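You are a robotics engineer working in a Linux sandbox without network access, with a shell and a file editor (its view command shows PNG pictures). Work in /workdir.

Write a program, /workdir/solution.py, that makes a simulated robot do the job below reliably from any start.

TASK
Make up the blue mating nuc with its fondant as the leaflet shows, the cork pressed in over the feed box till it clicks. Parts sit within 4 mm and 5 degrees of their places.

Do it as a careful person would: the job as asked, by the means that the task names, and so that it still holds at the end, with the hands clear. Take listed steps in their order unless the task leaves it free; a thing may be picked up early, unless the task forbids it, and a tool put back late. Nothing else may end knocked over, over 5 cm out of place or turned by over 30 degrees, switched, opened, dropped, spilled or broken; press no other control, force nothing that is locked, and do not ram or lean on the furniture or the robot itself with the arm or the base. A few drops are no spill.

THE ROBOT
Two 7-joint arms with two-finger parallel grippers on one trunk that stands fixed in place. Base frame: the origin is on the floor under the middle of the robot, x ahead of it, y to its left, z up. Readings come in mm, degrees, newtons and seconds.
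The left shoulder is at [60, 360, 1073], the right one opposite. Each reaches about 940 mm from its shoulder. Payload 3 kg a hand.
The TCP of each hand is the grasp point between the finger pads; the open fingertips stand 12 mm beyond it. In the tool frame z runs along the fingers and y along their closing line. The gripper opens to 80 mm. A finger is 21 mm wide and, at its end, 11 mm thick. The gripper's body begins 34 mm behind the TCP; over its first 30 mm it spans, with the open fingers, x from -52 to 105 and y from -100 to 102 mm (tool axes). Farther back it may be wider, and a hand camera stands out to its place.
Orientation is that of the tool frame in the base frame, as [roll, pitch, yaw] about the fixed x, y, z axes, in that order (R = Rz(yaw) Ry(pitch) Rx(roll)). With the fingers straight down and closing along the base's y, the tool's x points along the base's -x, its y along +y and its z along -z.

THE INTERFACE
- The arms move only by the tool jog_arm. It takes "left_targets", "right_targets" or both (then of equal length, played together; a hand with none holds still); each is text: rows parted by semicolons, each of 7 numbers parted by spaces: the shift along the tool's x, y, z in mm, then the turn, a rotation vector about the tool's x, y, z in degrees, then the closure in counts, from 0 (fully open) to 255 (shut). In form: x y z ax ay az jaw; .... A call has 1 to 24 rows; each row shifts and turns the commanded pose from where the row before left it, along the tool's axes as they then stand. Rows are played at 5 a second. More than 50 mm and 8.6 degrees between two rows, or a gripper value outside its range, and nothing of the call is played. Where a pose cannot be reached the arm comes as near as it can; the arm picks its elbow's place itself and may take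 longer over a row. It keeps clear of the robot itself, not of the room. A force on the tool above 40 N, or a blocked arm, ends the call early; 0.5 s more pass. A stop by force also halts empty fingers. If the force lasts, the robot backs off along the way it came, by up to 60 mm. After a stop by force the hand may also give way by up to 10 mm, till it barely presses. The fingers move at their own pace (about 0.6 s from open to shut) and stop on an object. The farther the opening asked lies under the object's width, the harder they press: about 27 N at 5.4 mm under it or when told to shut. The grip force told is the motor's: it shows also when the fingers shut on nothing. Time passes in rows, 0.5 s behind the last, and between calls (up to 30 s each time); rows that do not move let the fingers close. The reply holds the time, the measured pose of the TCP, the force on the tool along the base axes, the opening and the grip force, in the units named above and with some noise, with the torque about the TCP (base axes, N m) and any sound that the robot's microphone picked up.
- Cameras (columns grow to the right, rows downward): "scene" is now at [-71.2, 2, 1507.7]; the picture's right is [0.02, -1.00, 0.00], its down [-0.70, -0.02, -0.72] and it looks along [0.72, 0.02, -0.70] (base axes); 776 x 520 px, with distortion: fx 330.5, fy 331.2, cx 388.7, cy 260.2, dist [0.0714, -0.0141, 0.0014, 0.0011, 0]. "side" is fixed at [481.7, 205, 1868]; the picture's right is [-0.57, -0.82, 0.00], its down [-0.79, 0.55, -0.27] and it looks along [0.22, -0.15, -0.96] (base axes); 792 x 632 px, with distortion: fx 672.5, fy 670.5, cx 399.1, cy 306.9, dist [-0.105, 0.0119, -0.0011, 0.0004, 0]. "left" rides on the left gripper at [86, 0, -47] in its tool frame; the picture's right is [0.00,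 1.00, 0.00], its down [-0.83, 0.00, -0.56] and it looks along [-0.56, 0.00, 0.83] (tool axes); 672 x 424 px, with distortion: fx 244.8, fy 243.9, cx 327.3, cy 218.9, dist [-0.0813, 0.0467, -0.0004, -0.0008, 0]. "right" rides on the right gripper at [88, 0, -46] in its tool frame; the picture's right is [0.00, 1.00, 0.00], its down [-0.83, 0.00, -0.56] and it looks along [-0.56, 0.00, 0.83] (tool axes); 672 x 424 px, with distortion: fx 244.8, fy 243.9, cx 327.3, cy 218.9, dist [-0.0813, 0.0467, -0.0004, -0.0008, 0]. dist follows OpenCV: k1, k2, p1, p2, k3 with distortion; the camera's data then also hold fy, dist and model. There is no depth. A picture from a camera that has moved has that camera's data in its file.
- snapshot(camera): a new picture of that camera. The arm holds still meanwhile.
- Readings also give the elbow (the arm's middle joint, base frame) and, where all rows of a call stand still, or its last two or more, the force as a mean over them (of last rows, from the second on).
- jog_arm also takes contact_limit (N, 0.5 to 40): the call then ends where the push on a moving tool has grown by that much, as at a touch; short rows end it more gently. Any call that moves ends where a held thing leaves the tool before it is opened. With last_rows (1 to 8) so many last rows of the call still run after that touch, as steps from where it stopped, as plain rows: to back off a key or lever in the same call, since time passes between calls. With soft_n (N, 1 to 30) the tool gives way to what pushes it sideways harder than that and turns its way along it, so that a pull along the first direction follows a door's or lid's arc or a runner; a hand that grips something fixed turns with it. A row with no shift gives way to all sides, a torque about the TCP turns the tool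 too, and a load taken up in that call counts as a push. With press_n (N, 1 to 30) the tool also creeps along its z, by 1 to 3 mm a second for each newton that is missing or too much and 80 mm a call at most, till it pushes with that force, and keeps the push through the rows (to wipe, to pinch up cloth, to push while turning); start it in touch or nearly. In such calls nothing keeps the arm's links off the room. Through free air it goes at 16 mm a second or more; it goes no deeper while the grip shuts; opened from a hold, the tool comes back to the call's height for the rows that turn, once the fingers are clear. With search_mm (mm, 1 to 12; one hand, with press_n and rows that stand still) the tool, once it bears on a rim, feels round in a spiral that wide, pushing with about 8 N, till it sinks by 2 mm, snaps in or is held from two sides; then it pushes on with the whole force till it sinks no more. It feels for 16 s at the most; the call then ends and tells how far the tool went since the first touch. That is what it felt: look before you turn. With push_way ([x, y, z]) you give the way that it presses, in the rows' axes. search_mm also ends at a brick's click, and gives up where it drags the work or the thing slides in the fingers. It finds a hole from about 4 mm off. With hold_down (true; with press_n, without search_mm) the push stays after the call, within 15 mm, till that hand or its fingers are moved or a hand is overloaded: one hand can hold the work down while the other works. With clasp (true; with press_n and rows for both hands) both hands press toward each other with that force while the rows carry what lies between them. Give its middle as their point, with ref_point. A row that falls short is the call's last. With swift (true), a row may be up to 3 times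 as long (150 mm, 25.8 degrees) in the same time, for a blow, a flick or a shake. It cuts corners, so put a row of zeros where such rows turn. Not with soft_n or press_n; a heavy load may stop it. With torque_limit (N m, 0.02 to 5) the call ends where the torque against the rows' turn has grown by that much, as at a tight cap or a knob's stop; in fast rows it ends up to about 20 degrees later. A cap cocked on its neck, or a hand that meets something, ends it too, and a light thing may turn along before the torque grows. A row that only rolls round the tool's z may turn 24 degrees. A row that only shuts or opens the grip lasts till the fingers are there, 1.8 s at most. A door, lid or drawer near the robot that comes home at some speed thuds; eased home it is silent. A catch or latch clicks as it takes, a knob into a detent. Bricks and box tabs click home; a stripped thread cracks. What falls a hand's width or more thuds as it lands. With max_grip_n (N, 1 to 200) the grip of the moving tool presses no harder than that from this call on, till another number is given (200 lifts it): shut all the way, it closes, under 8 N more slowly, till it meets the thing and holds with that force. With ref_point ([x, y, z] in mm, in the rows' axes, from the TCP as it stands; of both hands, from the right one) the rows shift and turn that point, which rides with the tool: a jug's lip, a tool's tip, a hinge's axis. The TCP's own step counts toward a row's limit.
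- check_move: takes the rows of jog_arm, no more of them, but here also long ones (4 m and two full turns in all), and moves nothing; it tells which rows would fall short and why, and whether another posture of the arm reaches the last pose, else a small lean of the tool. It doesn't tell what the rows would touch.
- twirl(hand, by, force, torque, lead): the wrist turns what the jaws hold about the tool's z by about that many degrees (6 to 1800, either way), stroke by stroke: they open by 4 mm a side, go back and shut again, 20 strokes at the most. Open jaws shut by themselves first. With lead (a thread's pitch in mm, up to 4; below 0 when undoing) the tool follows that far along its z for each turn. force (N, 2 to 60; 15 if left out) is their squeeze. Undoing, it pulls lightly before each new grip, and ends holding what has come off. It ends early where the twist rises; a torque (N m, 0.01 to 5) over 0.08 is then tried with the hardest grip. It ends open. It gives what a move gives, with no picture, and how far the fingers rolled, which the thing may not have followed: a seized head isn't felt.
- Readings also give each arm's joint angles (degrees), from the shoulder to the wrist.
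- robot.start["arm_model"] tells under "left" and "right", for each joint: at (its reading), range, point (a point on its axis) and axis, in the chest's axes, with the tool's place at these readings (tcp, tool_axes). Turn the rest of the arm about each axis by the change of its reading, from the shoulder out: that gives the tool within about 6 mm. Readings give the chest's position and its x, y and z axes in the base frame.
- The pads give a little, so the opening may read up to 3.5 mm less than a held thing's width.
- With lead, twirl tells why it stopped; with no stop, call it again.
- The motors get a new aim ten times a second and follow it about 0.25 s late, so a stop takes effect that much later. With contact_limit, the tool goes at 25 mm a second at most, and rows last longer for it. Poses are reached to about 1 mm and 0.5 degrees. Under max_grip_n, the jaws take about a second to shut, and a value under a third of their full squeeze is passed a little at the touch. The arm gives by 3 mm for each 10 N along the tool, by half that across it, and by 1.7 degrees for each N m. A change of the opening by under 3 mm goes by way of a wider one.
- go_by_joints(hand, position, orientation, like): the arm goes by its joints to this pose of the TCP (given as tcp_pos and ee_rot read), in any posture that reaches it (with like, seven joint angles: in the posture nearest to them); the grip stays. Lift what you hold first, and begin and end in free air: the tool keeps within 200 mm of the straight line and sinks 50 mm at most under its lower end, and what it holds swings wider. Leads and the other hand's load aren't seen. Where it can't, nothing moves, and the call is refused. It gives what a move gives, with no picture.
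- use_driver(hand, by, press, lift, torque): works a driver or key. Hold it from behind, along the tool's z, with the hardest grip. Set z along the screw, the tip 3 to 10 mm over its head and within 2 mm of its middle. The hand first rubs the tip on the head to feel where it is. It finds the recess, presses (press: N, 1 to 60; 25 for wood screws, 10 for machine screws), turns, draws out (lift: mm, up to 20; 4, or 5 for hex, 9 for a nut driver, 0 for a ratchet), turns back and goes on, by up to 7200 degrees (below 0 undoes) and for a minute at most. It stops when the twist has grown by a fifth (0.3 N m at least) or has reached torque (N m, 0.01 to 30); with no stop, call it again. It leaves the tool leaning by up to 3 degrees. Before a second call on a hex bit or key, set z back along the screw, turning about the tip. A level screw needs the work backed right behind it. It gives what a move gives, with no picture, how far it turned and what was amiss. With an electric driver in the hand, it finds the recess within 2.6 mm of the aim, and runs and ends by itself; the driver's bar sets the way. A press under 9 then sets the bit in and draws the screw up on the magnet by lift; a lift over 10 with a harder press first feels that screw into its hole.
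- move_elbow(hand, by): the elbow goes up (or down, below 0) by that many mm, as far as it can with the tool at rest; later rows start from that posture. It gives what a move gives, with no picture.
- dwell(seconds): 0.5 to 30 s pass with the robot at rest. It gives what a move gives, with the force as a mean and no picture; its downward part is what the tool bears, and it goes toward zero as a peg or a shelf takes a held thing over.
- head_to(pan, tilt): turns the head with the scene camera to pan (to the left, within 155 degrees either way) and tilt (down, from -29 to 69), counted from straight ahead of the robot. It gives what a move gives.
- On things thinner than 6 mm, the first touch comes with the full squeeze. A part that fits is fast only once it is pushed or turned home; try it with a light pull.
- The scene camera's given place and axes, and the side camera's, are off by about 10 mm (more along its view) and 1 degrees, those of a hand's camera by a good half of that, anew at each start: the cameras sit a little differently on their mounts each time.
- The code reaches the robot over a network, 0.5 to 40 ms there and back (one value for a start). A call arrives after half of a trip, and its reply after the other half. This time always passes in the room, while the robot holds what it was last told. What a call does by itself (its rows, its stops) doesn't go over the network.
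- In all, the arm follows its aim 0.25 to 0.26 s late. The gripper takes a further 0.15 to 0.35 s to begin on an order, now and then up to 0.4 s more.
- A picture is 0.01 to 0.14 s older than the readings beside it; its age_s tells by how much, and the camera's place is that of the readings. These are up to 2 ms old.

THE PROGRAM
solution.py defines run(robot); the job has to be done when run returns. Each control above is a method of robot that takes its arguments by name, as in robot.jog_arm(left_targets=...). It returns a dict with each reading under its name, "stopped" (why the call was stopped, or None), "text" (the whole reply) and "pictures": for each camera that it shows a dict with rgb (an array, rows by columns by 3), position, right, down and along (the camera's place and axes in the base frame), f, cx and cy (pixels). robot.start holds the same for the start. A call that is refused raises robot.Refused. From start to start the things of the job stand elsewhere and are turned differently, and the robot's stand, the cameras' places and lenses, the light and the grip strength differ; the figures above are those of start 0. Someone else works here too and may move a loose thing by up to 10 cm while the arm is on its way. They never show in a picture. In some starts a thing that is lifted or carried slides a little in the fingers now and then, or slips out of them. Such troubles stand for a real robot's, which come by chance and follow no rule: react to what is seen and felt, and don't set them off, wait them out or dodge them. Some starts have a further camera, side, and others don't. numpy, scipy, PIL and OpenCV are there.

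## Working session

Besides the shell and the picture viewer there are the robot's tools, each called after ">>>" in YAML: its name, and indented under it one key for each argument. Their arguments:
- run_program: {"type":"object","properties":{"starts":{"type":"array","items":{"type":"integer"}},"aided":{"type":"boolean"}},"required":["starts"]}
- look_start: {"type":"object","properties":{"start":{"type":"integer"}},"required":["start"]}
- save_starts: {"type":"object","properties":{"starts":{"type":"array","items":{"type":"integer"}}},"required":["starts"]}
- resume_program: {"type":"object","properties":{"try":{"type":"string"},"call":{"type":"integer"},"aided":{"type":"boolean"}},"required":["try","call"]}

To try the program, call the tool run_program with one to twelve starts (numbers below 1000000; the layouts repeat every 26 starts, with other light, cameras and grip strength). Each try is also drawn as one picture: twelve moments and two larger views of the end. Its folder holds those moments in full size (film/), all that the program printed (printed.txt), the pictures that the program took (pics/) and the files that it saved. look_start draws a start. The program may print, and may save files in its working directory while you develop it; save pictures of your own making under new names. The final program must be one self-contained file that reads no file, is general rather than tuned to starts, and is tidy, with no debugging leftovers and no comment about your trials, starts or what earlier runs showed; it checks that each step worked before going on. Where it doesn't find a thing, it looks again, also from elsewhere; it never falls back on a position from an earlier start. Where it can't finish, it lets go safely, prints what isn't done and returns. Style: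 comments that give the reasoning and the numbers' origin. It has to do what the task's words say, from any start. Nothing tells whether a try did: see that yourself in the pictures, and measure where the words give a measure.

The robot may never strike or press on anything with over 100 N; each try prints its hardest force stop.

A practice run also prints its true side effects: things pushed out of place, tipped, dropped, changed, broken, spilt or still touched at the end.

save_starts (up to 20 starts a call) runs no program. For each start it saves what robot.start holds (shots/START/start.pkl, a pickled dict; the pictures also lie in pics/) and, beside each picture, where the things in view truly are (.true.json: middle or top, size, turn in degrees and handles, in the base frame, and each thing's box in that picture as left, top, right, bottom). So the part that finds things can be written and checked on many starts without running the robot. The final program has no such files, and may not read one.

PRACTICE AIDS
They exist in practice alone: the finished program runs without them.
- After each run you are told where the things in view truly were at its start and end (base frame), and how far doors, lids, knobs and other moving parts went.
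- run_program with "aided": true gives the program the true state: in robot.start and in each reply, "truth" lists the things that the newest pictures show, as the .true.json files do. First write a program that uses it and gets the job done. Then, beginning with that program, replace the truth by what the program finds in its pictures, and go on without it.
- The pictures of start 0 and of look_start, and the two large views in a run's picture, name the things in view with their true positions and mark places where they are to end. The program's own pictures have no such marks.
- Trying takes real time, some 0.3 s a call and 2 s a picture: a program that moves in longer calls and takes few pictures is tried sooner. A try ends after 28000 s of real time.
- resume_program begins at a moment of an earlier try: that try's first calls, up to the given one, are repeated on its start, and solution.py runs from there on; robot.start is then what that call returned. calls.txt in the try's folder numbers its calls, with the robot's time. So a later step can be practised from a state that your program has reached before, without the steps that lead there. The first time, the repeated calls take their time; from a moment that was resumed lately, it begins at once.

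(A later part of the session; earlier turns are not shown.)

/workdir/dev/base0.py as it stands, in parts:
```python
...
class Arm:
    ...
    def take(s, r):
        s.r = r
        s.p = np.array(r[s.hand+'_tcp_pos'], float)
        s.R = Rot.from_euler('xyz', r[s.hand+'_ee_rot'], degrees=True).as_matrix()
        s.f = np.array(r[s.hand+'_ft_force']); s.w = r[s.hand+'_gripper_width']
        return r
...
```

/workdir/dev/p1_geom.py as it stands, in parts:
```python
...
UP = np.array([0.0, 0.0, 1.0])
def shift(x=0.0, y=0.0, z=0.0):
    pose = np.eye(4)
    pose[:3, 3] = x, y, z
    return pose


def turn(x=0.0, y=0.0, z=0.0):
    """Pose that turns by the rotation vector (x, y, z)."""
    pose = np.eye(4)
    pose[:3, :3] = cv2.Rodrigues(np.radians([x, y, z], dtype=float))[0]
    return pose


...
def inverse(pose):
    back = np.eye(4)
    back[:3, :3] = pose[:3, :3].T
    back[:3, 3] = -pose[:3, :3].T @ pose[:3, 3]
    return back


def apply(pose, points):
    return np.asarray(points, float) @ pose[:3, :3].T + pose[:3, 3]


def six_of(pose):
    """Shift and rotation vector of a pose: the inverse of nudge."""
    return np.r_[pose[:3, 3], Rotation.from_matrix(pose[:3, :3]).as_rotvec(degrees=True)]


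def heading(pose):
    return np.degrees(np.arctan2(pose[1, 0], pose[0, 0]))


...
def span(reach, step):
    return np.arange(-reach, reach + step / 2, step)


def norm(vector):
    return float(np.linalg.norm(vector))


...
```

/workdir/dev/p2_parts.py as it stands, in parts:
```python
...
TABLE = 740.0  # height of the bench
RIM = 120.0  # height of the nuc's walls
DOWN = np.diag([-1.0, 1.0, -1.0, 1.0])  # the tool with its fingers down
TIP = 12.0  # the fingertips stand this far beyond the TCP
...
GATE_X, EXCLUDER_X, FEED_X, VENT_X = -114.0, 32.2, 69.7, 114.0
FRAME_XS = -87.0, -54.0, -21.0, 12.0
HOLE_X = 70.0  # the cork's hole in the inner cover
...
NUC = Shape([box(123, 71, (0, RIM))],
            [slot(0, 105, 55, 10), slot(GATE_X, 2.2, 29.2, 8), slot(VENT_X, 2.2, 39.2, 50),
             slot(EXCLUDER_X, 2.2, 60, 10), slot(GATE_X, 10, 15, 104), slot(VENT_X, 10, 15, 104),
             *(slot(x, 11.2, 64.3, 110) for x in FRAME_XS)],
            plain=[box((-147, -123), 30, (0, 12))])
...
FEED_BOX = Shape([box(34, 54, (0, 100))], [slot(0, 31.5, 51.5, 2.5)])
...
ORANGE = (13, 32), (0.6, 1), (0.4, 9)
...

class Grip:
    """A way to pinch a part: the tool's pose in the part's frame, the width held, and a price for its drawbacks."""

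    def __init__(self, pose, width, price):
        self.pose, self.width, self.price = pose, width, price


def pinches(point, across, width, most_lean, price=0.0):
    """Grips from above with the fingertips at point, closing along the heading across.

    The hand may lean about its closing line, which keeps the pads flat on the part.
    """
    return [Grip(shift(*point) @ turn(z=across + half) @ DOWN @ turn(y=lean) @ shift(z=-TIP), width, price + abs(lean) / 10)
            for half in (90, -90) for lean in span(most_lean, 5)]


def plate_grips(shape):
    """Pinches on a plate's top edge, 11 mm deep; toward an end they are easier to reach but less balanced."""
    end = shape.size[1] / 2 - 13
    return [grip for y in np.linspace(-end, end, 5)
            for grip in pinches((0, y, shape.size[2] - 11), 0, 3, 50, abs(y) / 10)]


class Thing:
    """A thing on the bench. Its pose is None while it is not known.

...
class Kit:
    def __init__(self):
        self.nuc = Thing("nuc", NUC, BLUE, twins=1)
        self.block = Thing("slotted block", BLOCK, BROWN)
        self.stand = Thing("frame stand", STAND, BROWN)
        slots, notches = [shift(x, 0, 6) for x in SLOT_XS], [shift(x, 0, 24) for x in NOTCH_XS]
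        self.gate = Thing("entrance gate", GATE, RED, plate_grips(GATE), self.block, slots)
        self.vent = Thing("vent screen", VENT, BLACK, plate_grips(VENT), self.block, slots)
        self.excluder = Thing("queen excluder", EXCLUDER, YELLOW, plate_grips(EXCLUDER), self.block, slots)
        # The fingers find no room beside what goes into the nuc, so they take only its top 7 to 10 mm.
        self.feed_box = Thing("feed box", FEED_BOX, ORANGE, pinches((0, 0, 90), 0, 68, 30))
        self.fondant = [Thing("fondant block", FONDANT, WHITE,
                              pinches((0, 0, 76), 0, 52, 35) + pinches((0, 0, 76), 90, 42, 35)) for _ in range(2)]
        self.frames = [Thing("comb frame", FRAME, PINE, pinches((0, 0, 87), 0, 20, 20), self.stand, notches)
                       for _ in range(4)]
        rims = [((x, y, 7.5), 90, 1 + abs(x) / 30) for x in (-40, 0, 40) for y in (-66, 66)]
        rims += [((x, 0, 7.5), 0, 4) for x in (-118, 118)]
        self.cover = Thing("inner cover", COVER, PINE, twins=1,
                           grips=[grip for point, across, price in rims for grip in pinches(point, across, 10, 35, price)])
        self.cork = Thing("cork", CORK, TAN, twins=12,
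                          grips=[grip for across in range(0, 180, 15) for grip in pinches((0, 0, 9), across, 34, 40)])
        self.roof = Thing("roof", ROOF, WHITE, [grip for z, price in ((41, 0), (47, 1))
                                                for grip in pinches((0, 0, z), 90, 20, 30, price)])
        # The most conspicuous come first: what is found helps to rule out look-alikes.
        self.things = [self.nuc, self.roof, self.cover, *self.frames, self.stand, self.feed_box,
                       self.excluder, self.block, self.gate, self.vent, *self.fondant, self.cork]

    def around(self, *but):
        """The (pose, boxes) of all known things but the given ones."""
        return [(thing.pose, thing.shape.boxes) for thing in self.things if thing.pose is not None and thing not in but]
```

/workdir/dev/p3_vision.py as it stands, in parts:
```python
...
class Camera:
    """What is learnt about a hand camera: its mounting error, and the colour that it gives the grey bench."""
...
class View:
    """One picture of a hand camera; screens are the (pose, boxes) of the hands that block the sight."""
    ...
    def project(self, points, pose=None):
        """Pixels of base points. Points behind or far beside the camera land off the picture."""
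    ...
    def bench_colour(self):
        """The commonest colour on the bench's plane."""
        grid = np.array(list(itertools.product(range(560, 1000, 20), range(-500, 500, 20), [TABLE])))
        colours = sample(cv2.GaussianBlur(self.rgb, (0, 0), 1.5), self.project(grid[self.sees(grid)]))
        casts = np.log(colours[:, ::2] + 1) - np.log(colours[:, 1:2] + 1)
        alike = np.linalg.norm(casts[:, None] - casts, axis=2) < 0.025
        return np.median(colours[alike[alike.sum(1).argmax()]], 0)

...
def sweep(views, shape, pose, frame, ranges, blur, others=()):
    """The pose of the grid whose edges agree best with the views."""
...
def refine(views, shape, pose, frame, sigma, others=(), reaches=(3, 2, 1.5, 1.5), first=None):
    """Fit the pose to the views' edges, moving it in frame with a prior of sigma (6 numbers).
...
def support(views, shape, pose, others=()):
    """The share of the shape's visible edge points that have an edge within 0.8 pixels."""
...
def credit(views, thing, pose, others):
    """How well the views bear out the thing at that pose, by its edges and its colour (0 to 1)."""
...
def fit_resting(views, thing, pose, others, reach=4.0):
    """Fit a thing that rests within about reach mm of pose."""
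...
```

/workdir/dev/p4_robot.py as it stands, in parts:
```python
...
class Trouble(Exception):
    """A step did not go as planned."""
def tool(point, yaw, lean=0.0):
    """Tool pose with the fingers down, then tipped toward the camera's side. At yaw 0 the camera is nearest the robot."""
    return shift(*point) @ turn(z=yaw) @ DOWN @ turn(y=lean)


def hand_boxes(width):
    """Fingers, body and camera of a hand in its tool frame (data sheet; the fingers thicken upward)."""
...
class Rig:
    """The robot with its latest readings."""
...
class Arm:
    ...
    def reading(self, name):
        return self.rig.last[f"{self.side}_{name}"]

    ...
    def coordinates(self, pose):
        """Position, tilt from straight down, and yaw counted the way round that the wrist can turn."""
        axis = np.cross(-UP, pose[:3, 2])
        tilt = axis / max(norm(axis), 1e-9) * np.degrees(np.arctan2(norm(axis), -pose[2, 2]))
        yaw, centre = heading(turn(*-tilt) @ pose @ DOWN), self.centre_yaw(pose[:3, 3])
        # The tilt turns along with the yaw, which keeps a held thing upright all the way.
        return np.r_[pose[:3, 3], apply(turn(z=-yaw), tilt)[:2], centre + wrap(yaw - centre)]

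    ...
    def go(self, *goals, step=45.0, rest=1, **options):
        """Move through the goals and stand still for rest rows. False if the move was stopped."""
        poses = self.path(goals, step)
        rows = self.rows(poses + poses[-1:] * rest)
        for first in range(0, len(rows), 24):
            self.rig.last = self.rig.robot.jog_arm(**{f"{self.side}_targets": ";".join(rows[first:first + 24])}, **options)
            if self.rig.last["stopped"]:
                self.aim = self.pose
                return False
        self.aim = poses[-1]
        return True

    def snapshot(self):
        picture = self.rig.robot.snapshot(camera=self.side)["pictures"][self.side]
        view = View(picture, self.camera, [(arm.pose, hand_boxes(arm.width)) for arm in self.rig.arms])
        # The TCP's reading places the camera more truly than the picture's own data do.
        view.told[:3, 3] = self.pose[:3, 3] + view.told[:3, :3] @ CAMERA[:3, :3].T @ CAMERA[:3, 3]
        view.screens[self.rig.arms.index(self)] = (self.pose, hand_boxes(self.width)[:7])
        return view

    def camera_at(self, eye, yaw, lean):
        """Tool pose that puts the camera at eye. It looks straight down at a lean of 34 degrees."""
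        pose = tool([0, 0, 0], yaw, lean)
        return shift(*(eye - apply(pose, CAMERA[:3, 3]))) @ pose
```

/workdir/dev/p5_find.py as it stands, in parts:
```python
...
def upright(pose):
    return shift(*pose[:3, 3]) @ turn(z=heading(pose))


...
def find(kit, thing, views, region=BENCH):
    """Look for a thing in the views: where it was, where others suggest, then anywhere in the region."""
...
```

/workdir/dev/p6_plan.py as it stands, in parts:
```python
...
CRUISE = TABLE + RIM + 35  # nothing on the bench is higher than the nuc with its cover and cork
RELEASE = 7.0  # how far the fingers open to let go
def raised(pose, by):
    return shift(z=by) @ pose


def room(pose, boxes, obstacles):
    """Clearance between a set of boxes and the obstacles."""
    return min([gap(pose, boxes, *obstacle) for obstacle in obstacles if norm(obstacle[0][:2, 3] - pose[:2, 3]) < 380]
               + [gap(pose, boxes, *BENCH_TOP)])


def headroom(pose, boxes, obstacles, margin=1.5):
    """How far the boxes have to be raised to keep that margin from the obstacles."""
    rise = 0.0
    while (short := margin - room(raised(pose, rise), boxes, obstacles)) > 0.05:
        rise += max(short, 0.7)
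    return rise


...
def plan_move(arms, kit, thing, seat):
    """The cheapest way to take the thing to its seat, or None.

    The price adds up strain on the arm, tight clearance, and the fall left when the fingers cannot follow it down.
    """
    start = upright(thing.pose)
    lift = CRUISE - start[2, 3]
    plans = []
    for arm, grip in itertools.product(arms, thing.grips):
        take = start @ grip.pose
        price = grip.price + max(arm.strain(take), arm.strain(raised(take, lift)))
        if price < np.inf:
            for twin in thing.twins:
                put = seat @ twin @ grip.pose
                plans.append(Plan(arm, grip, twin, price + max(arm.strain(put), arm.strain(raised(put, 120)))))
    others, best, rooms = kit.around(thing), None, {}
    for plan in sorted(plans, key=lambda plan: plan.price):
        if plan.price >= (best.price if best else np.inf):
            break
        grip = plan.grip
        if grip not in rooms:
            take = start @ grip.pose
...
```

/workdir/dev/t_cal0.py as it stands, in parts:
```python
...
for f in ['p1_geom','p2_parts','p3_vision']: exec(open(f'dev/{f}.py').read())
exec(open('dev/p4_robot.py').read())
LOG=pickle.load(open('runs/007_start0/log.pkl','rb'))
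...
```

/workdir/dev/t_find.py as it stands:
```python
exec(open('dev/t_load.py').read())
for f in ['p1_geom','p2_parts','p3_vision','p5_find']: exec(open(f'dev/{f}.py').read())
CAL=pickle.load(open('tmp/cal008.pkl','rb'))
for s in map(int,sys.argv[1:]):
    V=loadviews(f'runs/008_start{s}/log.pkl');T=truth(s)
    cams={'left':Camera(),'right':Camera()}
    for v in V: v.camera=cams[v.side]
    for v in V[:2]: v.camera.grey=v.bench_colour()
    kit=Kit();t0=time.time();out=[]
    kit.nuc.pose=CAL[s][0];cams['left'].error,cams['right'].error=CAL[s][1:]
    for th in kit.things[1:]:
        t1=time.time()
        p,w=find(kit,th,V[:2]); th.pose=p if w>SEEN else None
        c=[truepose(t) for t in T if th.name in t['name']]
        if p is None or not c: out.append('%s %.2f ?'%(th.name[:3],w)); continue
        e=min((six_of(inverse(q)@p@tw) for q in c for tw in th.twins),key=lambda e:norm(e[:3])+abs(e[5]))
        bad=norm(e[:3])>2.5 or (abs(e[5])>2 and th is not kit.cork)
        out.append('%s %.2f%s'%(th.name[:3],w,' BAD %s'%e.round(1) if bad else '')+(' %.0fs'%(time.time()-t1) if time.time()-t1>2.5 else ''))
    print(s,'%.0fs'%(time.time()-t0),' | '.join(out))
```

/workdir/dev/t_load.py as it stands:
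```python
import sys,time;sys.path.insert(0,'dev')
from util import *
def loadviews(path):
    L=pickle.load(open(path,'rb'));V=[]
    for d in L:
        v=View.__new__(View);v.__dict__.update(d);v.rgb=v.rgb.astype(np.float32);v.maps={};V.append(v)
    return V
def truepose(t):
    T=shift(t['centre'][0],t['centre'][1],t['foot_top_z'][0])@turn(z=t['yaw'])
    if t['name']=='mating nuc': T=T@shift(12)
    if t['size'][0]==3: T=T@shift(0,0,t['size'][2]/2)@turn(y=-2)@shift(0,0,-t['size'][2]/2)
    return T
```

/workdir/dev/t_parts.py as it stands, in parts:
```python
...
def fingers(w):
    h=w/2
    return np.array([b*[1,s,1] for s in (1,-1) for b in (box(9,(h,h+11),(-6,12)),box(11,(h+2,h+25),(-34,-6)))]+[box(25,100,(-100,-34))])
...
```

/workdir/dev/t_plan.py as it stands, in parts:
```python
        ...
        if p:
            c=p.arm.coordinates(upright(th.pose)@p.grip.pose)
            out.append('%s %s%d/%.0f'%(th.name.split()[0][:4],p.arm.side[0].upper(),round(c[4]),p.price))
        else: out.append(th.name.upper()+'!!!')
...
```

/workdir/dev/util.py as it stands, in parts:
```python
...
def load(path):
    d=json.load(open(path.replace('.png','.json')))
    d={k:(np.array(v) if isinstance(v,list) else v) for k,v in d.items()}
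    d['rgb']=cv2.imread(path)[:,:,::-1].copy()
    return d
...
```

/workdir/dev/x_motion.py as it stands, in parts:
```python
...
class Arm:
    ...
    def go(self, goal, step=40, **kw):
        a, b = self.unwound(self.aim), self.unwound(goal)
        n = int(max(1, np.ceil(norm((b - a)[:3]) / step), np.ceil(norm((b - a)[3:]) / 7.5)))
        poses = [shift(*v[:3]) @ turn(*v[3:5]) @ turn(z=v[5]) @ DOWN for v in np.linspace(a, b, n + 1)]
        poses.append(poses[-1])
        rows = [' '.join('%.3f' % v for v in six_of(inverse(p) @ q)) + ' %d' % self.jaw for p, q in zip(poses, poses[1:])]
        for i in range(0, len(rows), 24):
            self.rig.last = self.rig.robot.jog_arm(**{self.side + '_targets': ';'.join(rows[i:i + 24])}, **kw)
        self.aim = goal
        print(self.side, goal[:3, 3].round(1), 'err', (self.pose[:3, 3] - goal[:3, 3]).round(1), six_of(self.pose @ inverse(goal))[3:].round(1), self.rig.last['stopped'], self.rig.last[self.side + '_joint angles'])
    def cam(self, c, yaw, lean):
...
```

```bash
cd /workdir
python3 - <<'E'
s=open('dev/p2_parts.py').read()
old=s[s.index('class Grip:'):s.index('def plate_grips')]
s=s.replace(old,'''class Grip:
    """A way to pinch a part, with a price for its drawbacks.

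    take is the tool's pose in the part's frame as the fingers close, hold its pose once the part hangs from them.
    """

    def __init__(self, take, hold, width, price):
        self.take, self.hold, self.width, self.price = take, hold, width, price


def pinches(point, across, width, most_lean, price=0.0, most_roll=0):
    """Grips from above with the fingertips at point, closing along the heading across.

    The hand may lean about its closing line, which keeps the pads flat on the part. For more
    reach it may also roll the other way; then the part swings in line with the pads as it is lifted.
    """
    grips = []
    for half, lean, roll in itertools.product((90, -90), span(most_lean, 5), span(most_roll, 5)):
        tips = shift(*point) @ turn(z=across + half) @ DOWN
        rest = turn(y=lean) @ shift(z=-TIP)
        grips.append(Grip(tips @ turn(x=roll) @ rest, tips @ rest, width, price + abs(lean) / 10 + abs(roll) / 3))
    return grips


''')
s=s.replace('''        self.feed_box = Thing("feed box", FEED_BOX, ORANGE, pinches((0, 0, 90), 0, 68, 30))
''','''        walls = [((x, 0, 90), 0) for x in (-32.7, 32.7)] + [((0, y, 90), 90) for y in (-52.7, 52.7)]
        self.feed_box = Thing("feed box", FEED_BOX, ORANGE, pinches((0, 0, 90), 0, 68, 30)
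                              + [grip for point, across in walls for grip in pinches(point, across, 2.5, 30, 3)])
''').replace("pinches(point, across, 10, 35, price)","pinches(point, across, 10, 30, price, 15)").replace("90, 20, 30, price)","90, 20, 25, price, 20)")
open('dev/p2_parts.py','w').write(s)
s=open('dev/p6_plan.py').read()
s=s.replace("start @ grip.pose","start @ grip.take").replace("twin @ grip.pose","twin @ grip.hold")
open('dev/p6_plan.py','w').write(s)
s=open('dev/t_plan.py').read()
s=s.replace("p.grip.pose","p.grip.take").replace("'%s %s%d/%.0f'%(th.name.split()[0][:4],p.arm.side[0].upper(),round(c[4]),p.price)","'%s %s%d,%d/%.0f'%(th.name.split()[0][:4],p.arm.side[0].upper(),round(c[4]),round(c[3]),p.price)")
open('dev/t_plan.py','w').write(s)
s=open('dev/p4_robot.py').read()
s=s.replace('''    def snapshot(self):''','''    def shift_to(self, goal, point=(0, 0, 0), **options):
        """Move by what the readings say is left till a point of the tool is where goal puts it.

        The arm wanders up to 3 mm from its aim, but slowly, so over a short way this is exact to its 1 mm steps.
        """
        aim = shift(*(apply(self.aim, point) + apply(goal, point) - apply(self.pose, point)))
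        aim[:3, :3] = goal[:3, :3]
        return self.go(aim @ shift(*-np.array(point, float)), **options)

    def settle(self, goal, point=(0, 0, 0), slack=(0.7, 0.7, 0.7), axes=np.eye(3)):
        """Correct till that point is within slack along the axes, or as near as a few tries get."""
        for _ in range(6):
            miss = (apply(goal, point) - apply(self.pose, point)) @ axes
            if np.all(np.abs(miss) <= slack):
                break
            self.shift_to(goal, point, rest=2)
        log("  settle", _, miss, six_of(self.pose @ inverse(goal))[3:])  # dev
        if norm(miss) > 4:
            raise Trouble("the arm does not get there")

    def set_opening(self, opening):
        """Open or shut the fingers; 0 squeezes."""
        self.jaw = int(np.clip(round(255 * (1 - opening / 80)), 0, 255))
        self.go(rest=3)

    def snapshot(self):''')
s=s.replace('''            if self.rig.last["stopped"]:
''','''            if self.rig.last["stopped"]:
                log("  STOP", self.side, self.rig.last["stopped"], self.pose[:3, 3], "goal", poses[-1][:3, 3], self.reading("ft_force"))  # dev
''')
open('dev/p4_robot.py','w').write(s)
E
cat > dev/p7_job.py <<'E'
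# ---------------------------------------------------------------------------
# The job
# ---------------------------------------------------------------------------
class Step:
    """A part, its seat in the frame of its host, and the heights over the seat at which it enters an opening."""

    def __init__(self, thing, host, seat, mouths):
        self.thing, self.host, self.local, self.mouths = thing, host, seat, mouths

    @property
    def seat(self):
        return self.host.pose @ self.local


def corners(boxes):
    return np.array([corner for block in boxes for corner in itertools.product(*block.T)])


class Job:
    def __init__(self, robot):
        self.rig, self.kit = Rig(robot), Kit()

    # -- Moving about --------------------------------------------------------
    def travel(self, arm, goal, load=np.zeros((0, 3))):
        """Go to goal over the top of everything; load are the corners of a held thing in the tool frame."""
        outline = np.vstack([corners(hand_boxes(arm.width)), load])
        ends = [raised(pose, max(0.0, CRUISE - apply(pose, outline)[:, 2].min())) for pose in (arm.aim, goal)]
        way = [ends[0], ends[1], goal]
        if abs(arm.coordinates(ends[0])[5] - arm.coordinates(ends[1])[5]) > 30:
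            # Far out there is no reach to spare for turning the hand, so it turns nearer in.
            for end in ends[::-1]:
                away = (end[:3, 3] - arm.shoulder) * [1, 1, 0]
                way.insert(1, shift(*-away * max(0.0, 1 - 720 / norm(away))) @ end)
        if not arm.go(*way, rest=3):
            raise Trouble("stopped on the way")
        off = six_of(inverse(goal) @ arm.pose)
        if norm(off[:3]) > 10 or norm(off[3:]) > 4:
            log("  short", off, arm.reading("joint angles"))  # dev
            raise Trouble("the arm does not get there")

    def look_from(self, arm, eye, yaw, lean):
        self.travel(arm, arm.camera_at(np.array(eye, float), yaw, lean))
        return arm.snapshot()

    def stand_aside(self, arm):
        self.travel(arm, tool([500, 500 * arm.sign, 1120], -90 * arm.sign))

    def watch(self, arm, step):
        """Put the arm's camera beside the seat, low enough to see under the hand that works there."""
        seat = step.seat
        yaw = heading(self.kit.nuc.pose) + (0 if arm.sign > 0 else 180)
        eye = seat[:3, 3] - apply(turn(z=yaw), [290, 0, 0])
        eye[2] = max(seat[2, 3] + step.mouths[0] + step.thing.shape.size[2] + 45, CRUISE + 60)
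        self.travel(arm, arm.camera_at(eye, yaw, -30))

    # -- Taking stock --------------------------------------------------------
    def overview(self):
        """From 460 mm up, a picture in front of each shoulder shows all of the bench within reach."""
        views = [self.look_from(arm, [700, 280 * arm.sign, TABLE + 460], 180, 34) for arm in self.rig.arms]
        for view in views:
            view.camera.grey = view.bench_colour()
        return views

    def calibrate(self):
        """Find the nuc, and measure on it how the cameras sit: each sees it from three sides."""
        nuc = self.kit.nuc
        views = self.overview()
        pose, worth = find(self.kit, nuc, views)
        log("nuc", six_of(pose), worth)  # dev
        x, y, z = pose[0, 3], pose[1, 3], TABLE + 300
        close = []
        self.stand_aside(self.rig.right)
        for arm in self.rig.arms:
            close += [self.look_from(arm, [x + 40, y, z], 180, 25),
                      self.look_from(arm, [x, y + 80 * arm.sign, z], -90 * arm.sign, 0),
                      self.look_from(arm, [x - 80, y, z], 0, 0)]
            self.stand_aside(arm)
        nuc.pose = calibrate(close, NUC, upright(pose))
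        log("cal", six_of(nuc.pose), [six_of(a.camera.error) for a in self.rig.arms], np.array([support([v], NUC, nuc.pose) for v in close]))  # dev
        return views, close

    def take_stock(self, views):
        for thing in self.kit.things[1:]:
            pose, worth = find(self.kit, thing, views)
            thing.pose = pose if worth > SEEN else None
            log("  found", thing.name, pose is not None and six_of(pose)[[0, 1, 5]], round(worth, 2))  # dev

    # -- Handling a part -----------------------------------------------------
    def fetch(self, step):
        """Pick the part up; gives the plan by which it is held."""
        thing = step.thing
        for _ in range(4):
            plan = plan_move(self.rig.arms, self.kit, thing, step.seat)
            if not plan:
                raise Trouble("no grip")
            arm = plan.arm
            log(" plan", arm.side, arm.coordinates(upright(thing.pose) @ plan.grip.take), "open", plan.opening, "price", round(plan.price, 1))  # dev
            self.watch(arm.other, step)
            arm.set_opening(plan.opening)
            before = upright(thing.pose)
            self.travel(arm, raised(before @ plan.grip.take, 45))
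            view = arm.snapshot()
            thing.pose, worth = find(self.kit, thing, [view], (before[:2, 3], (130, 130)))
            show("take", [view], self.kit, thing)  # dev
            moved = six_of(inverse(before) @ upright(thing.pose))
            log(" seen", moved, round(worth, 2))  # dev
            if norm(moved[:3]) < 6 and norm(moved[3:]) < 6:
                break
        take = upright(thing.pose) @ plan.grip.take
        arm.shift_to(raised(take, 20))
        if not arm.shift_to(take, step=4, contact_limit=5):
            raise Trouble("the fingers met something")
        arm.settle(take)
        plan.hold = inverse(plan.grip.hold) if plan.grip.take is not plan.grip.hold else None
        arm.set_opening(0)
        log(" grip", arm.width, arm.reading("grasp_force"), arm.reading("ft_force"))  # dev
        plan.hold = inverse(plan.grip.hold)
        if not arm.go(raised(arm.aim, 30), step=10):
            raise Trouble("stopped on lifting")
        log(" lifted", arm.width, arm.reading("ft_force"), arm.reading("torque"))  # dev
        thing.pose = None
        return plan

    def measure(self, plan, step):
        """See with both cameras where the host stands and how the part hangs in the fingers."""
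        arm, thing, host = plan.arm, step.thing, step.host
        views = [arm.snapshot(), arm.other.snapshot()]
        guess, pads = arm.pose @ plan.hold, arm.pose @ shift(z=TIP - 5)
        others = self.kit.around(thing)
        # Between flat pads a part can only slide along them and swivel about the closing line.
        first = sweep(views, thing.shape, guess, pads, {0: span(12, 3), 2: span(12, 3), 4: span(12, 2)}, 2.5, others)
        first = sweep(views, thing.shape, first, pads, {0: span(2, 1), 2: span(2, 1), 3: span(2, 1), 4: span(2, 1)}, 1.2, others)
        thing.pose = refine(views, thing.shape, guess, pads, [6, 0.7, 6, 2, 6, 1], others, first=first)
        worth = credit(views, thing, thing.pose, others)
        was = host.pose
        host.pose = fit_resting(views, host, host.pose, self.kit.around(host), 3)
        log(" held", six_of(inverse(pads) @ thing.pose @ inverse(guess) @ pads), round(worth, 2), "host", six_of(inverse(was) @ host.pose)[[0, 1, 2, 5]], round(support(views, host.shape, host.pose, self.kit.around(host)), 2), "w", arm.width)  # dev
        show("hold", views, self.kit, thing)  # dev
        plan.hold = inverse(arm.pose) @ thing.pose

    def lower(self, plan, step):
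        """Ease the part into its seat, as far as the fingers have room. False if it caught on a rim."""
        arm, thing = plan.arm, step.thing
        seated = step.seat @ plan.twin @ inverse(plan.hold)
        foot = plan.hold[:3, 3]
        last = headroom(seated, hand_boxes(plan.grip.width + RELEASE), self.kit.around(thing))
        log(" release at", round(last, 1))  # dev
        for mouth in step.mouths:
            if mouth > last:
                if not arm.shift_to(raised(seated, mouth + 3), foot, step=5, contact_limit=10):
                    return False
                arm.settle(raised(seated, mouth + 3), foot, (0.45, 0.7, 1.2), step.seat[:3, :3])
                if not arm.go(raised(arm.aim, max(-7, last - mouth - 3)), step=1.5, contact_limit=4):
                    return False
                log("  in", (arm.pose @ plan.hold)[:3, 3] - step.seat[:3, 3], arm.reading("ft_force"))  # dev
        left = arm.pose[2, 3] - seated[2, 3] - last
        if left > 6 and not arm.go(raised(arm.aim, 5 - left), step=5, contact_limit=12):
            return False
        left = arm.pose[2, 3] - seated[2, 3] - last
        arm.go(raised(arm.aim, -left - (2 if last == 0 else 0)), step=1.5, contact_limit=3)
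        log("  down", (arm.pose @ plan.hold)[:3, 3] - step.seat[:3, 3], arm.reading("ft_force"), arm.width)  # dev
        return arm.pose[2, 3] - seated[2, 3] < last + 3

    def insert(self, plan, step):
        arm, thing = plan.arm, step.thing

        def over(rise):
            return raised(step.seat @ plan.twin, step.mouths[0] + rise) @ inverse(plan.hold)

        self.travel(arm, over(20), apply(plan.hold, corners(thing.shape.boxes)))
        for _ in range(6):
            self.measure(plan, step)
            if self.lower(plan, step):
                break
            arm.shift_to(over(8), rest=3)
        else:
            raise Trouble("it does not go in")
        arm.set_opening(plan.grip.width + RELEASE)
        log("  let go", self.rig.last["text"][-120:] if "sound" in self.rig.last["text"] or "heard" in self.rig.last["text"] else "", arm.reading("ft_force"))  # dev
        arm.go(raised(arm.aim, 50), step=20, rest=3)
        thing.pose = step.seat @ plan.twin
        thing.placed = True
        views = [arm.snapshot(), arm.other.snapshot()]
        others = self.kit.around(thing)
        first = sweep(views, thing.shape, thing.pose, thing.pose, {0: span(3, 1.5), 1: span(3, 1.5), 2: span(12, 1.5) + 9}, 1.2, others)
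        seen = refine(views, thing.shape, first, first, [2, 2, 2, 1, 1, 1], others)
        log(" placed", six_of(inverse(thing.pose) @ seen), round(credit(views, thing, seen, others), 2))  # dev
        show("done", views, self.kit, thing)  # dev

    def press_cork(self):
        arm = self.rig.right
        top = apply(self.kit.cork.pose, [0, 0, 20 + TIP])
        self.travel(arm, tool(top + 25 * UP, 90))
        arm.set_opening(0)
        arm.settle(tool(top + 12 * UP, 90))
        for _ in range(26):
            done = arm.go(raised(arm.aim, -1), rest=2)
            log("  press", arm.pose[2, 3] - top[2], arm.reading("ft_force")[2], [k for k in self.rig.last if not k.startswith(("left", "right", "chest", "head"))][4:], "click" in self.rig.last["text"] and self.rig.last["text"][-200:])  # dev
            if not done or abs(arm.reading("ft_force")[2]) > 33:
                break
        arm.go(raised(arm.aim, 50))

    def run(self):
        kit, nuc = self.kit, self.kit.nuc
        views, close = self.calibrate()
        self.take_stock(views)
        vacated = upright(inverse(kit.block.pose) @ kit.gate.pose)
        steps = [Step(kit.gate, nuc, shift(GATE_X, 0, 8), [112]),
                 Step(kit.excluder, kit.block, shift(55 * np.sign(vacated[0, 3]), 0, 6), [20]),
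                 Step(kit.vent, nuc, shift(VENT_X, 0, 50), [70]),
                 Step(kit.excluder, nuc, shift(EXCLUDER_X, 0, 10), [110]),
                 Step(kit.feed_box, nuc, shift(FEED_X, 0, 10), [110]),
                 *(Step(block, nuc, shift(FEED_X, y, 12.5), [107.5]) for block, y in zip(kit.fondant, (23.5, -23.5))),
                 *(Step(frame, nuc, shift(x, 0, 26), [94, 10]) for frame, x in zip(kit.frames, FRAME_XS[::-1])),
                 Step(kit.cover, nuc, shift(z=RIM), [0]),
                 Step(kit.cork, kit.cover, shift(HOLE_X, 0, 0), [5]),
                 Step(kit.roof, nuc, shift(z=111), [30])]
        for step in steps:
            log("STEP", step.thing.name, "t", self.rig.last["time"])  # dev
            self.insert(self.fetch(step), step)
            if step.thing is kit.cork:
                self.press_cork()
        for arm in self.rig.arms:
            self.stand_aside(arm)


def run(robot):
    Job(robot).run()
E
cat > dev/x_dev.py <<'E'
import pickle, time
np.set_printoptions(suppress=True, linewidth=200, precision=1)
_N = [0]
def log(*a):
    print(*a)
def show(tag, views, kit, thing):
    _N[0] += 1
    D = []
    for v in views:
        d = dict(v.__dict__); d['rgb'] = v.rgb.astype(np.uint8); d['maps'] = {}; d['camera'] = dict(v.camera.__dict__); D.append(d)
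    pickle.dump((D, [t.pose for t in kit.things], kit.things.index(thing)), open('v%02d_%s.pkl' % (_N[0], tag), 'wb'))
E
cat > dev/b.sh <<'E'
#!/bin/bash
cd /workdir; python3 dev/build.py p1_geom p2_parts p3_vision p4_robot p5_find p6_plan ${1:-p7_job} x_dev && python3 -c "import solution; solution.Kit()"
E
cat > dev/v.py <<'E'
# usage: v.py run_dir n [n...]  -> tmp/a.png with overlays
exec(open('dev/t_load.py').read())
for f in ['p1_geom','p2_parts','p3_vision','p4_robot','p5_find','p6_plan']: exec(open(f'dev/{f}.py').read())
def getv(run,n):
    D,P,k=pickle.load(open(glob.glob(f'runs/{run}/v{int(n):02d}_*.pkl')[0],'rb'));V=[]
    for d in D:
        v=View.__new__(View);v.__dict__.update(d);v.rgb=v.rgb.astype(np.float32);c=Camera();c.__dict__.update(d['camera']);v.camera=c;V.append(v)
    kit=Kit()
    for t,p in zip(kit.things,P): t.pose=p
    return V,kit,kit.things[k]
def overlay(v,kit,th,s=1):
    im=cv2.resize(np.clip(v.rgb*95/v.camera.grey,0,255).astype(np.uint8)[:,:,::-1],None,fx=s,fy=s,interpolation=cv2.INTER_CUBIC).copy()
    for t,col in ((kit.nuc,(0,255,255)),(th,(0,255,0))):
        if t.pose is None: continue
        idx=v.outline(t.shape,t.pose,kit.around(t))
        for u in v.project(apply(t.pose,t.shape.points[idx])): cv2.circle(im,tuple(np.round(((u+.5)*s-.5)*16).astype(int)),int(8*s**.5),col,-1,cv2.LINE_AA,4)
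    return im
if __name__=='__main__':
    ims=[]
    for n in sys.argv[2:]:
        V,kit,th=getv(sys.argv[1],n); ims+=[overlay(v,kit,th) for v in V]
    if len(ims)%2: ims.append(ims[0]*0)
    cv2.imwrite('tmp/a.png',np.vstack([np.hstack(ims[i:i+2]) for i in range(0,len(ims),2)]))
E
chmod +x dev/b.sh; dev/b.sh; export OMP_NUM_THREADS=1; python3 dev/t_plan.py 0 4 6 7 12 22 24 | sed 's/entr.*feed/feed/; s/fond.*inne/inne/'
```

```text
0 16s feed R0,0/5 inne R0,0/3 cork R-20,0/4 roof L0,10/4
4 11s feed R0,0/5 inne R0,10/16 cork R0,0/0 roof L0,15/6
6 11s feed R0,0/7 inne R0,0/3 cork R0,0/0 ROOF!!!
7 14s feed R0,0/7 inne R0,0/2 cork R0,0/0 roof L0,5/4
12 15s feed R0,0/5 inne R0,0/4 cork R-5,0/1 roof L0,10/5
22 16s feed L0,0/5 inne R-5,0/9 cork R0,0/0 ROOF!!!
24 21s feed L0,0/7 fond L0,0/8 fond R0,0/8 comb L0,0/3 comb L0,0/3 comb L0,0/3 comb L0,0/2 INNER COVER!!! cork R0,0/0 roof L0,10/6
```

>>> run_program:
  starts: [11]

```text
start 11: the program crashed; ended at 136 s after 61 calls; force stops 0; side effects: none; picture: runs/009_start11/film.png
truly, at the start (base frame, mm): mating nuc middle [629.0, -67.0, 800.0], turned -88.0 degrees; comb frame middle [630.0, 281.0, 811.0], turned -82.0 degrees; comb frame middle [636.0, 236.0, 811.0], turned -82.0 degrees; comb frame middle [643.0, 192.0, 811.0], turned -82.0 degrees; comb frame middle [649.0, 147.0, 811.0], turned -82.0 degrees; entrance gate middle [800.0, -45.0, 801.0], turned -95.0 degrees; queen excluder middle [795.0, -100.0, 799.0], turned -95.0 degrees; vent screen middle [790.0, -155.0, 780.0], turned -95.0 degrees; feed box middle [649.0, -268.0, 790.0], turned -91.0 degrees; fondant block middle [680.0, -360.0, 783.0], turned -28.0 degrees; fondant block middle [571.0, -414.0, 783.0],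 turned 118.0 degrees; inner cover middle [860.0, -398.0, 750.0], turned 62.0 degrees; nuc roof middle [833.0, 233.0, 769.0], turned -90.0 degrees; cork middle [667.0, -456.0, 750.0], turned 127.0 degrees; frame stand middle [640.0, 214.0, 796.0], turned -82.0 degrees
truly, at the end (base frame, mm): mating nuc middle [629.0, -67.0, 800.0], turned -88.0 degrees; comb frame middle [630.0, 281.0, 811.0], turned -82.0 degrees; comb frame middle [636.0, 236.0, 811.0], turned -82.0 degrees; comb frame middle [643.0, 192.0, 811.0], turned -82.0 degrees; comb frame middle [649.0, 147.0, 811.0], turned -82.0 degrees; entrance gate middle [625.0, 35.0, 803.0], turned -88.0 degrees; queen excluder middle [801.0, -46.0, 799.0], turned -97.0 degrees; vent screen middle [788.0, -157.0, 780.0], turned -97.0 degrees; feed box middle [649.0, -268.0, 790.0], turned -91.0 degrees; fondant block middle [680.0, -360.0, 783.0], turned -28.0 degrees; fondant block middle [571.0, -414.0, 783.0], turned 118.0 degrees; inner cover middle [860.0, -398.0, 750.0], turned 62.0 degrees; nuc roof middle [833.0, 233.0, 769.0], turned -90.0 degrees; cork middle [667.0, -456.0, 750.0], turned 127.0 degrees; slotted block middle [794.0, -102.0, 753.0], turned -97.0 degrees; frame stand middle [640.0, 214.0, 796.0], turned -82.0 degrees
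0
  found comb frame [636.1 236.   98.3] 0.99
  found comb frame [648.8 147.5  98.4] 0.82
  found comb frame [642.7 191.5  98.4] 0.62
  found frame stand [639.  213.7  98.2] 0.77
  found feed box [ 648.6 -268.2   88.8] 0.98
  found queen excluder [ 793.9 -102.4   84.7] 0.72
  found slotted block [ 794.4 -101.6   84.7] 0.68
  found entrance gate [799.3 -45.6  85.1] 0.9
  found vent screen [ 789.5 -152.7   84.6] 0.82
  found fondant block [ 679.5 -359.9  152.1] 0.98
  found fondant block [ 570.5 -413.8  116.4] 0.82
  found cork [ 667.  -456.1   10. ] 0.98
STEP entrance gate t 59.6
 plan right [796.2 -45.3 858.7   0.   15.  175.1] open 19 price 2.3
 seen [-2.1 -0.9 -0.   0.   0.  -3.1] 0.62
  settle 0 [-0.5 -0.  -0. ] [-0.3 -0.1  0.2]
 grip 1.8 38.8 [0.0, 0.5, 0.0]
 lifted 1.8 [0.1, -0.2, 0.0] [0.01, 0.0, -0.02]
 held [-1.1  0.3  0.9  0.1 -0.1  0. ] 0.85 host [ 0.2  0.3 -0.  -0. ] 0.85 w 1.8
 release at 0.7
  settle 1 [ 0.1  0.3 -0.6] [-0.   0.1  0.1]
  in [ -0.7   0.5 108.3] [0.9, -0.8, 0.2]
  down [-1.3  0.1  0.7] [0.2, -0.2, -1.1] 1.7
  let go  [0.2, -0.2, -0.5]
 placed [ 0.7 -2.6  7.   0.  -0.3 -0.2] 0.47
STEP queen excluder t 109.6
 plan right [ 790.8 -102.1  852.9    0.    15.   174.8] open 19 price 1.5
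 seen [-0.1 -0.2  0.   0.   0.  -1.5] 0.94
  settle 1 [0.5 0.2 0.2] [0.1 0.1 0.1]
 grip 2.0 39.0 [0.1, -0.3, 0.2]
 lifted 2.0 [0.3, 0.2, -1.1] [0.0, -0.02, -0.03]
 held [ 0.8  0.2 -0.6  0.   0.4  0.1] 0.89 host [-0.7  0.  -0.5 -1.3] 0.93 w 2.0
 release at 0.0
  settle 0 [-0.3 -0.2 -0.9] [ 0.2 -0.2  0.1]
  in [-0.1  0.  16. ] [-1.0, -0.6, -0.5]
  STOP right stopped in row 6 (right hand): the force on the tool changed by as much as was asked; the commanded pose now lies on the row's line, as far along as the tool got [796.9 -47.3 853. ] goal [798.1 -46.7 851.5] [-0.8, 0.2, -0.4]
  down [ 0.4  0.1 -0. ] [-0.8, 0.2, -0.4] 2.0
  let go  [-0.1, -0.4, 0.2]
 placed [ 0.5  0.   0.2 -0.1  1.6  0. ] 0.91
STEP vent screen t 136.4
Traceback (most recent call last):
  File "solution.py", line 1137, in run
    Job(robot).run()
    ~~~~~~~~~~~~~~^^
  File "solution.py", line 1129, in run
    self.insert(self.fetch(step), step)
                ~~~~~~~~~~^^^^^^
  File "solution.py", line 1004, in fetch
    raise Trouble("no grip")
<run_path>.Trouble: no grip
```

```bash
cd /workdir; python3 dev/v.py 009_start11 1 4 2 3 5; cat runs/009_start11/calls.txt | sed -n 20,50p | cut -c1-150; head -5 runs/009_start11/printed.txt
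```

```text
20 55.2 s snapshot
21 59.6 s jog_arm
22 79.8 s jog_arm
23 81.7 s jog_arm
24 86.2 s jog_arm
25 86.2 s snapshot
26 87.3 s jog_arm
27 89.1 s jog_arm
28 90.4 s jog_arm
29 91.7 s jog_arm
30 94.6 s jog_arm
31 94.7 s snapshot
32 94.7 s snapshot
33 97.1 s jog_arm
34 98.2 s jog_arm
35 100.0 s jog_arm
36 104.9 s jog_arm
37 106.4 s jog_arm
38 107.9 s jog_arm
39 109.6 s jog_arm
40 109.7 s snapshot
41 109.7 s snapshot
42 112.6 s jog_arm
43 114.2 s jog_arm
44 116.7 s jog_arm
45 116.7 s snapshot
46 117.8 s jog_arm
47 119.7 s jog_arm
48 120.8 s jog_arm
49 122.3 s jog_arm
50 123.7 s jog_arm
nuc [636.  -79.8 741.6   0.    0.  -87.3] 0.536813922356091
cal [629.5 -79.  741.6   0.    0.  -88.1] [array([ 0.6,  1. , -1.2, -0. , -0.1,  0.9]), array([  5.7,  -6. , -11.4,  -0. ,  -0.2,  -0.8])] [0.9 0.9 0.9 0.9 0.9 0.9]
  found roof [832.7 232.9  89.9] 0.7
  found inner cover [ 859.4 -397.7   61.7] 0.87
  found comb frame [629.5 280.8  98.3] 1.0
```

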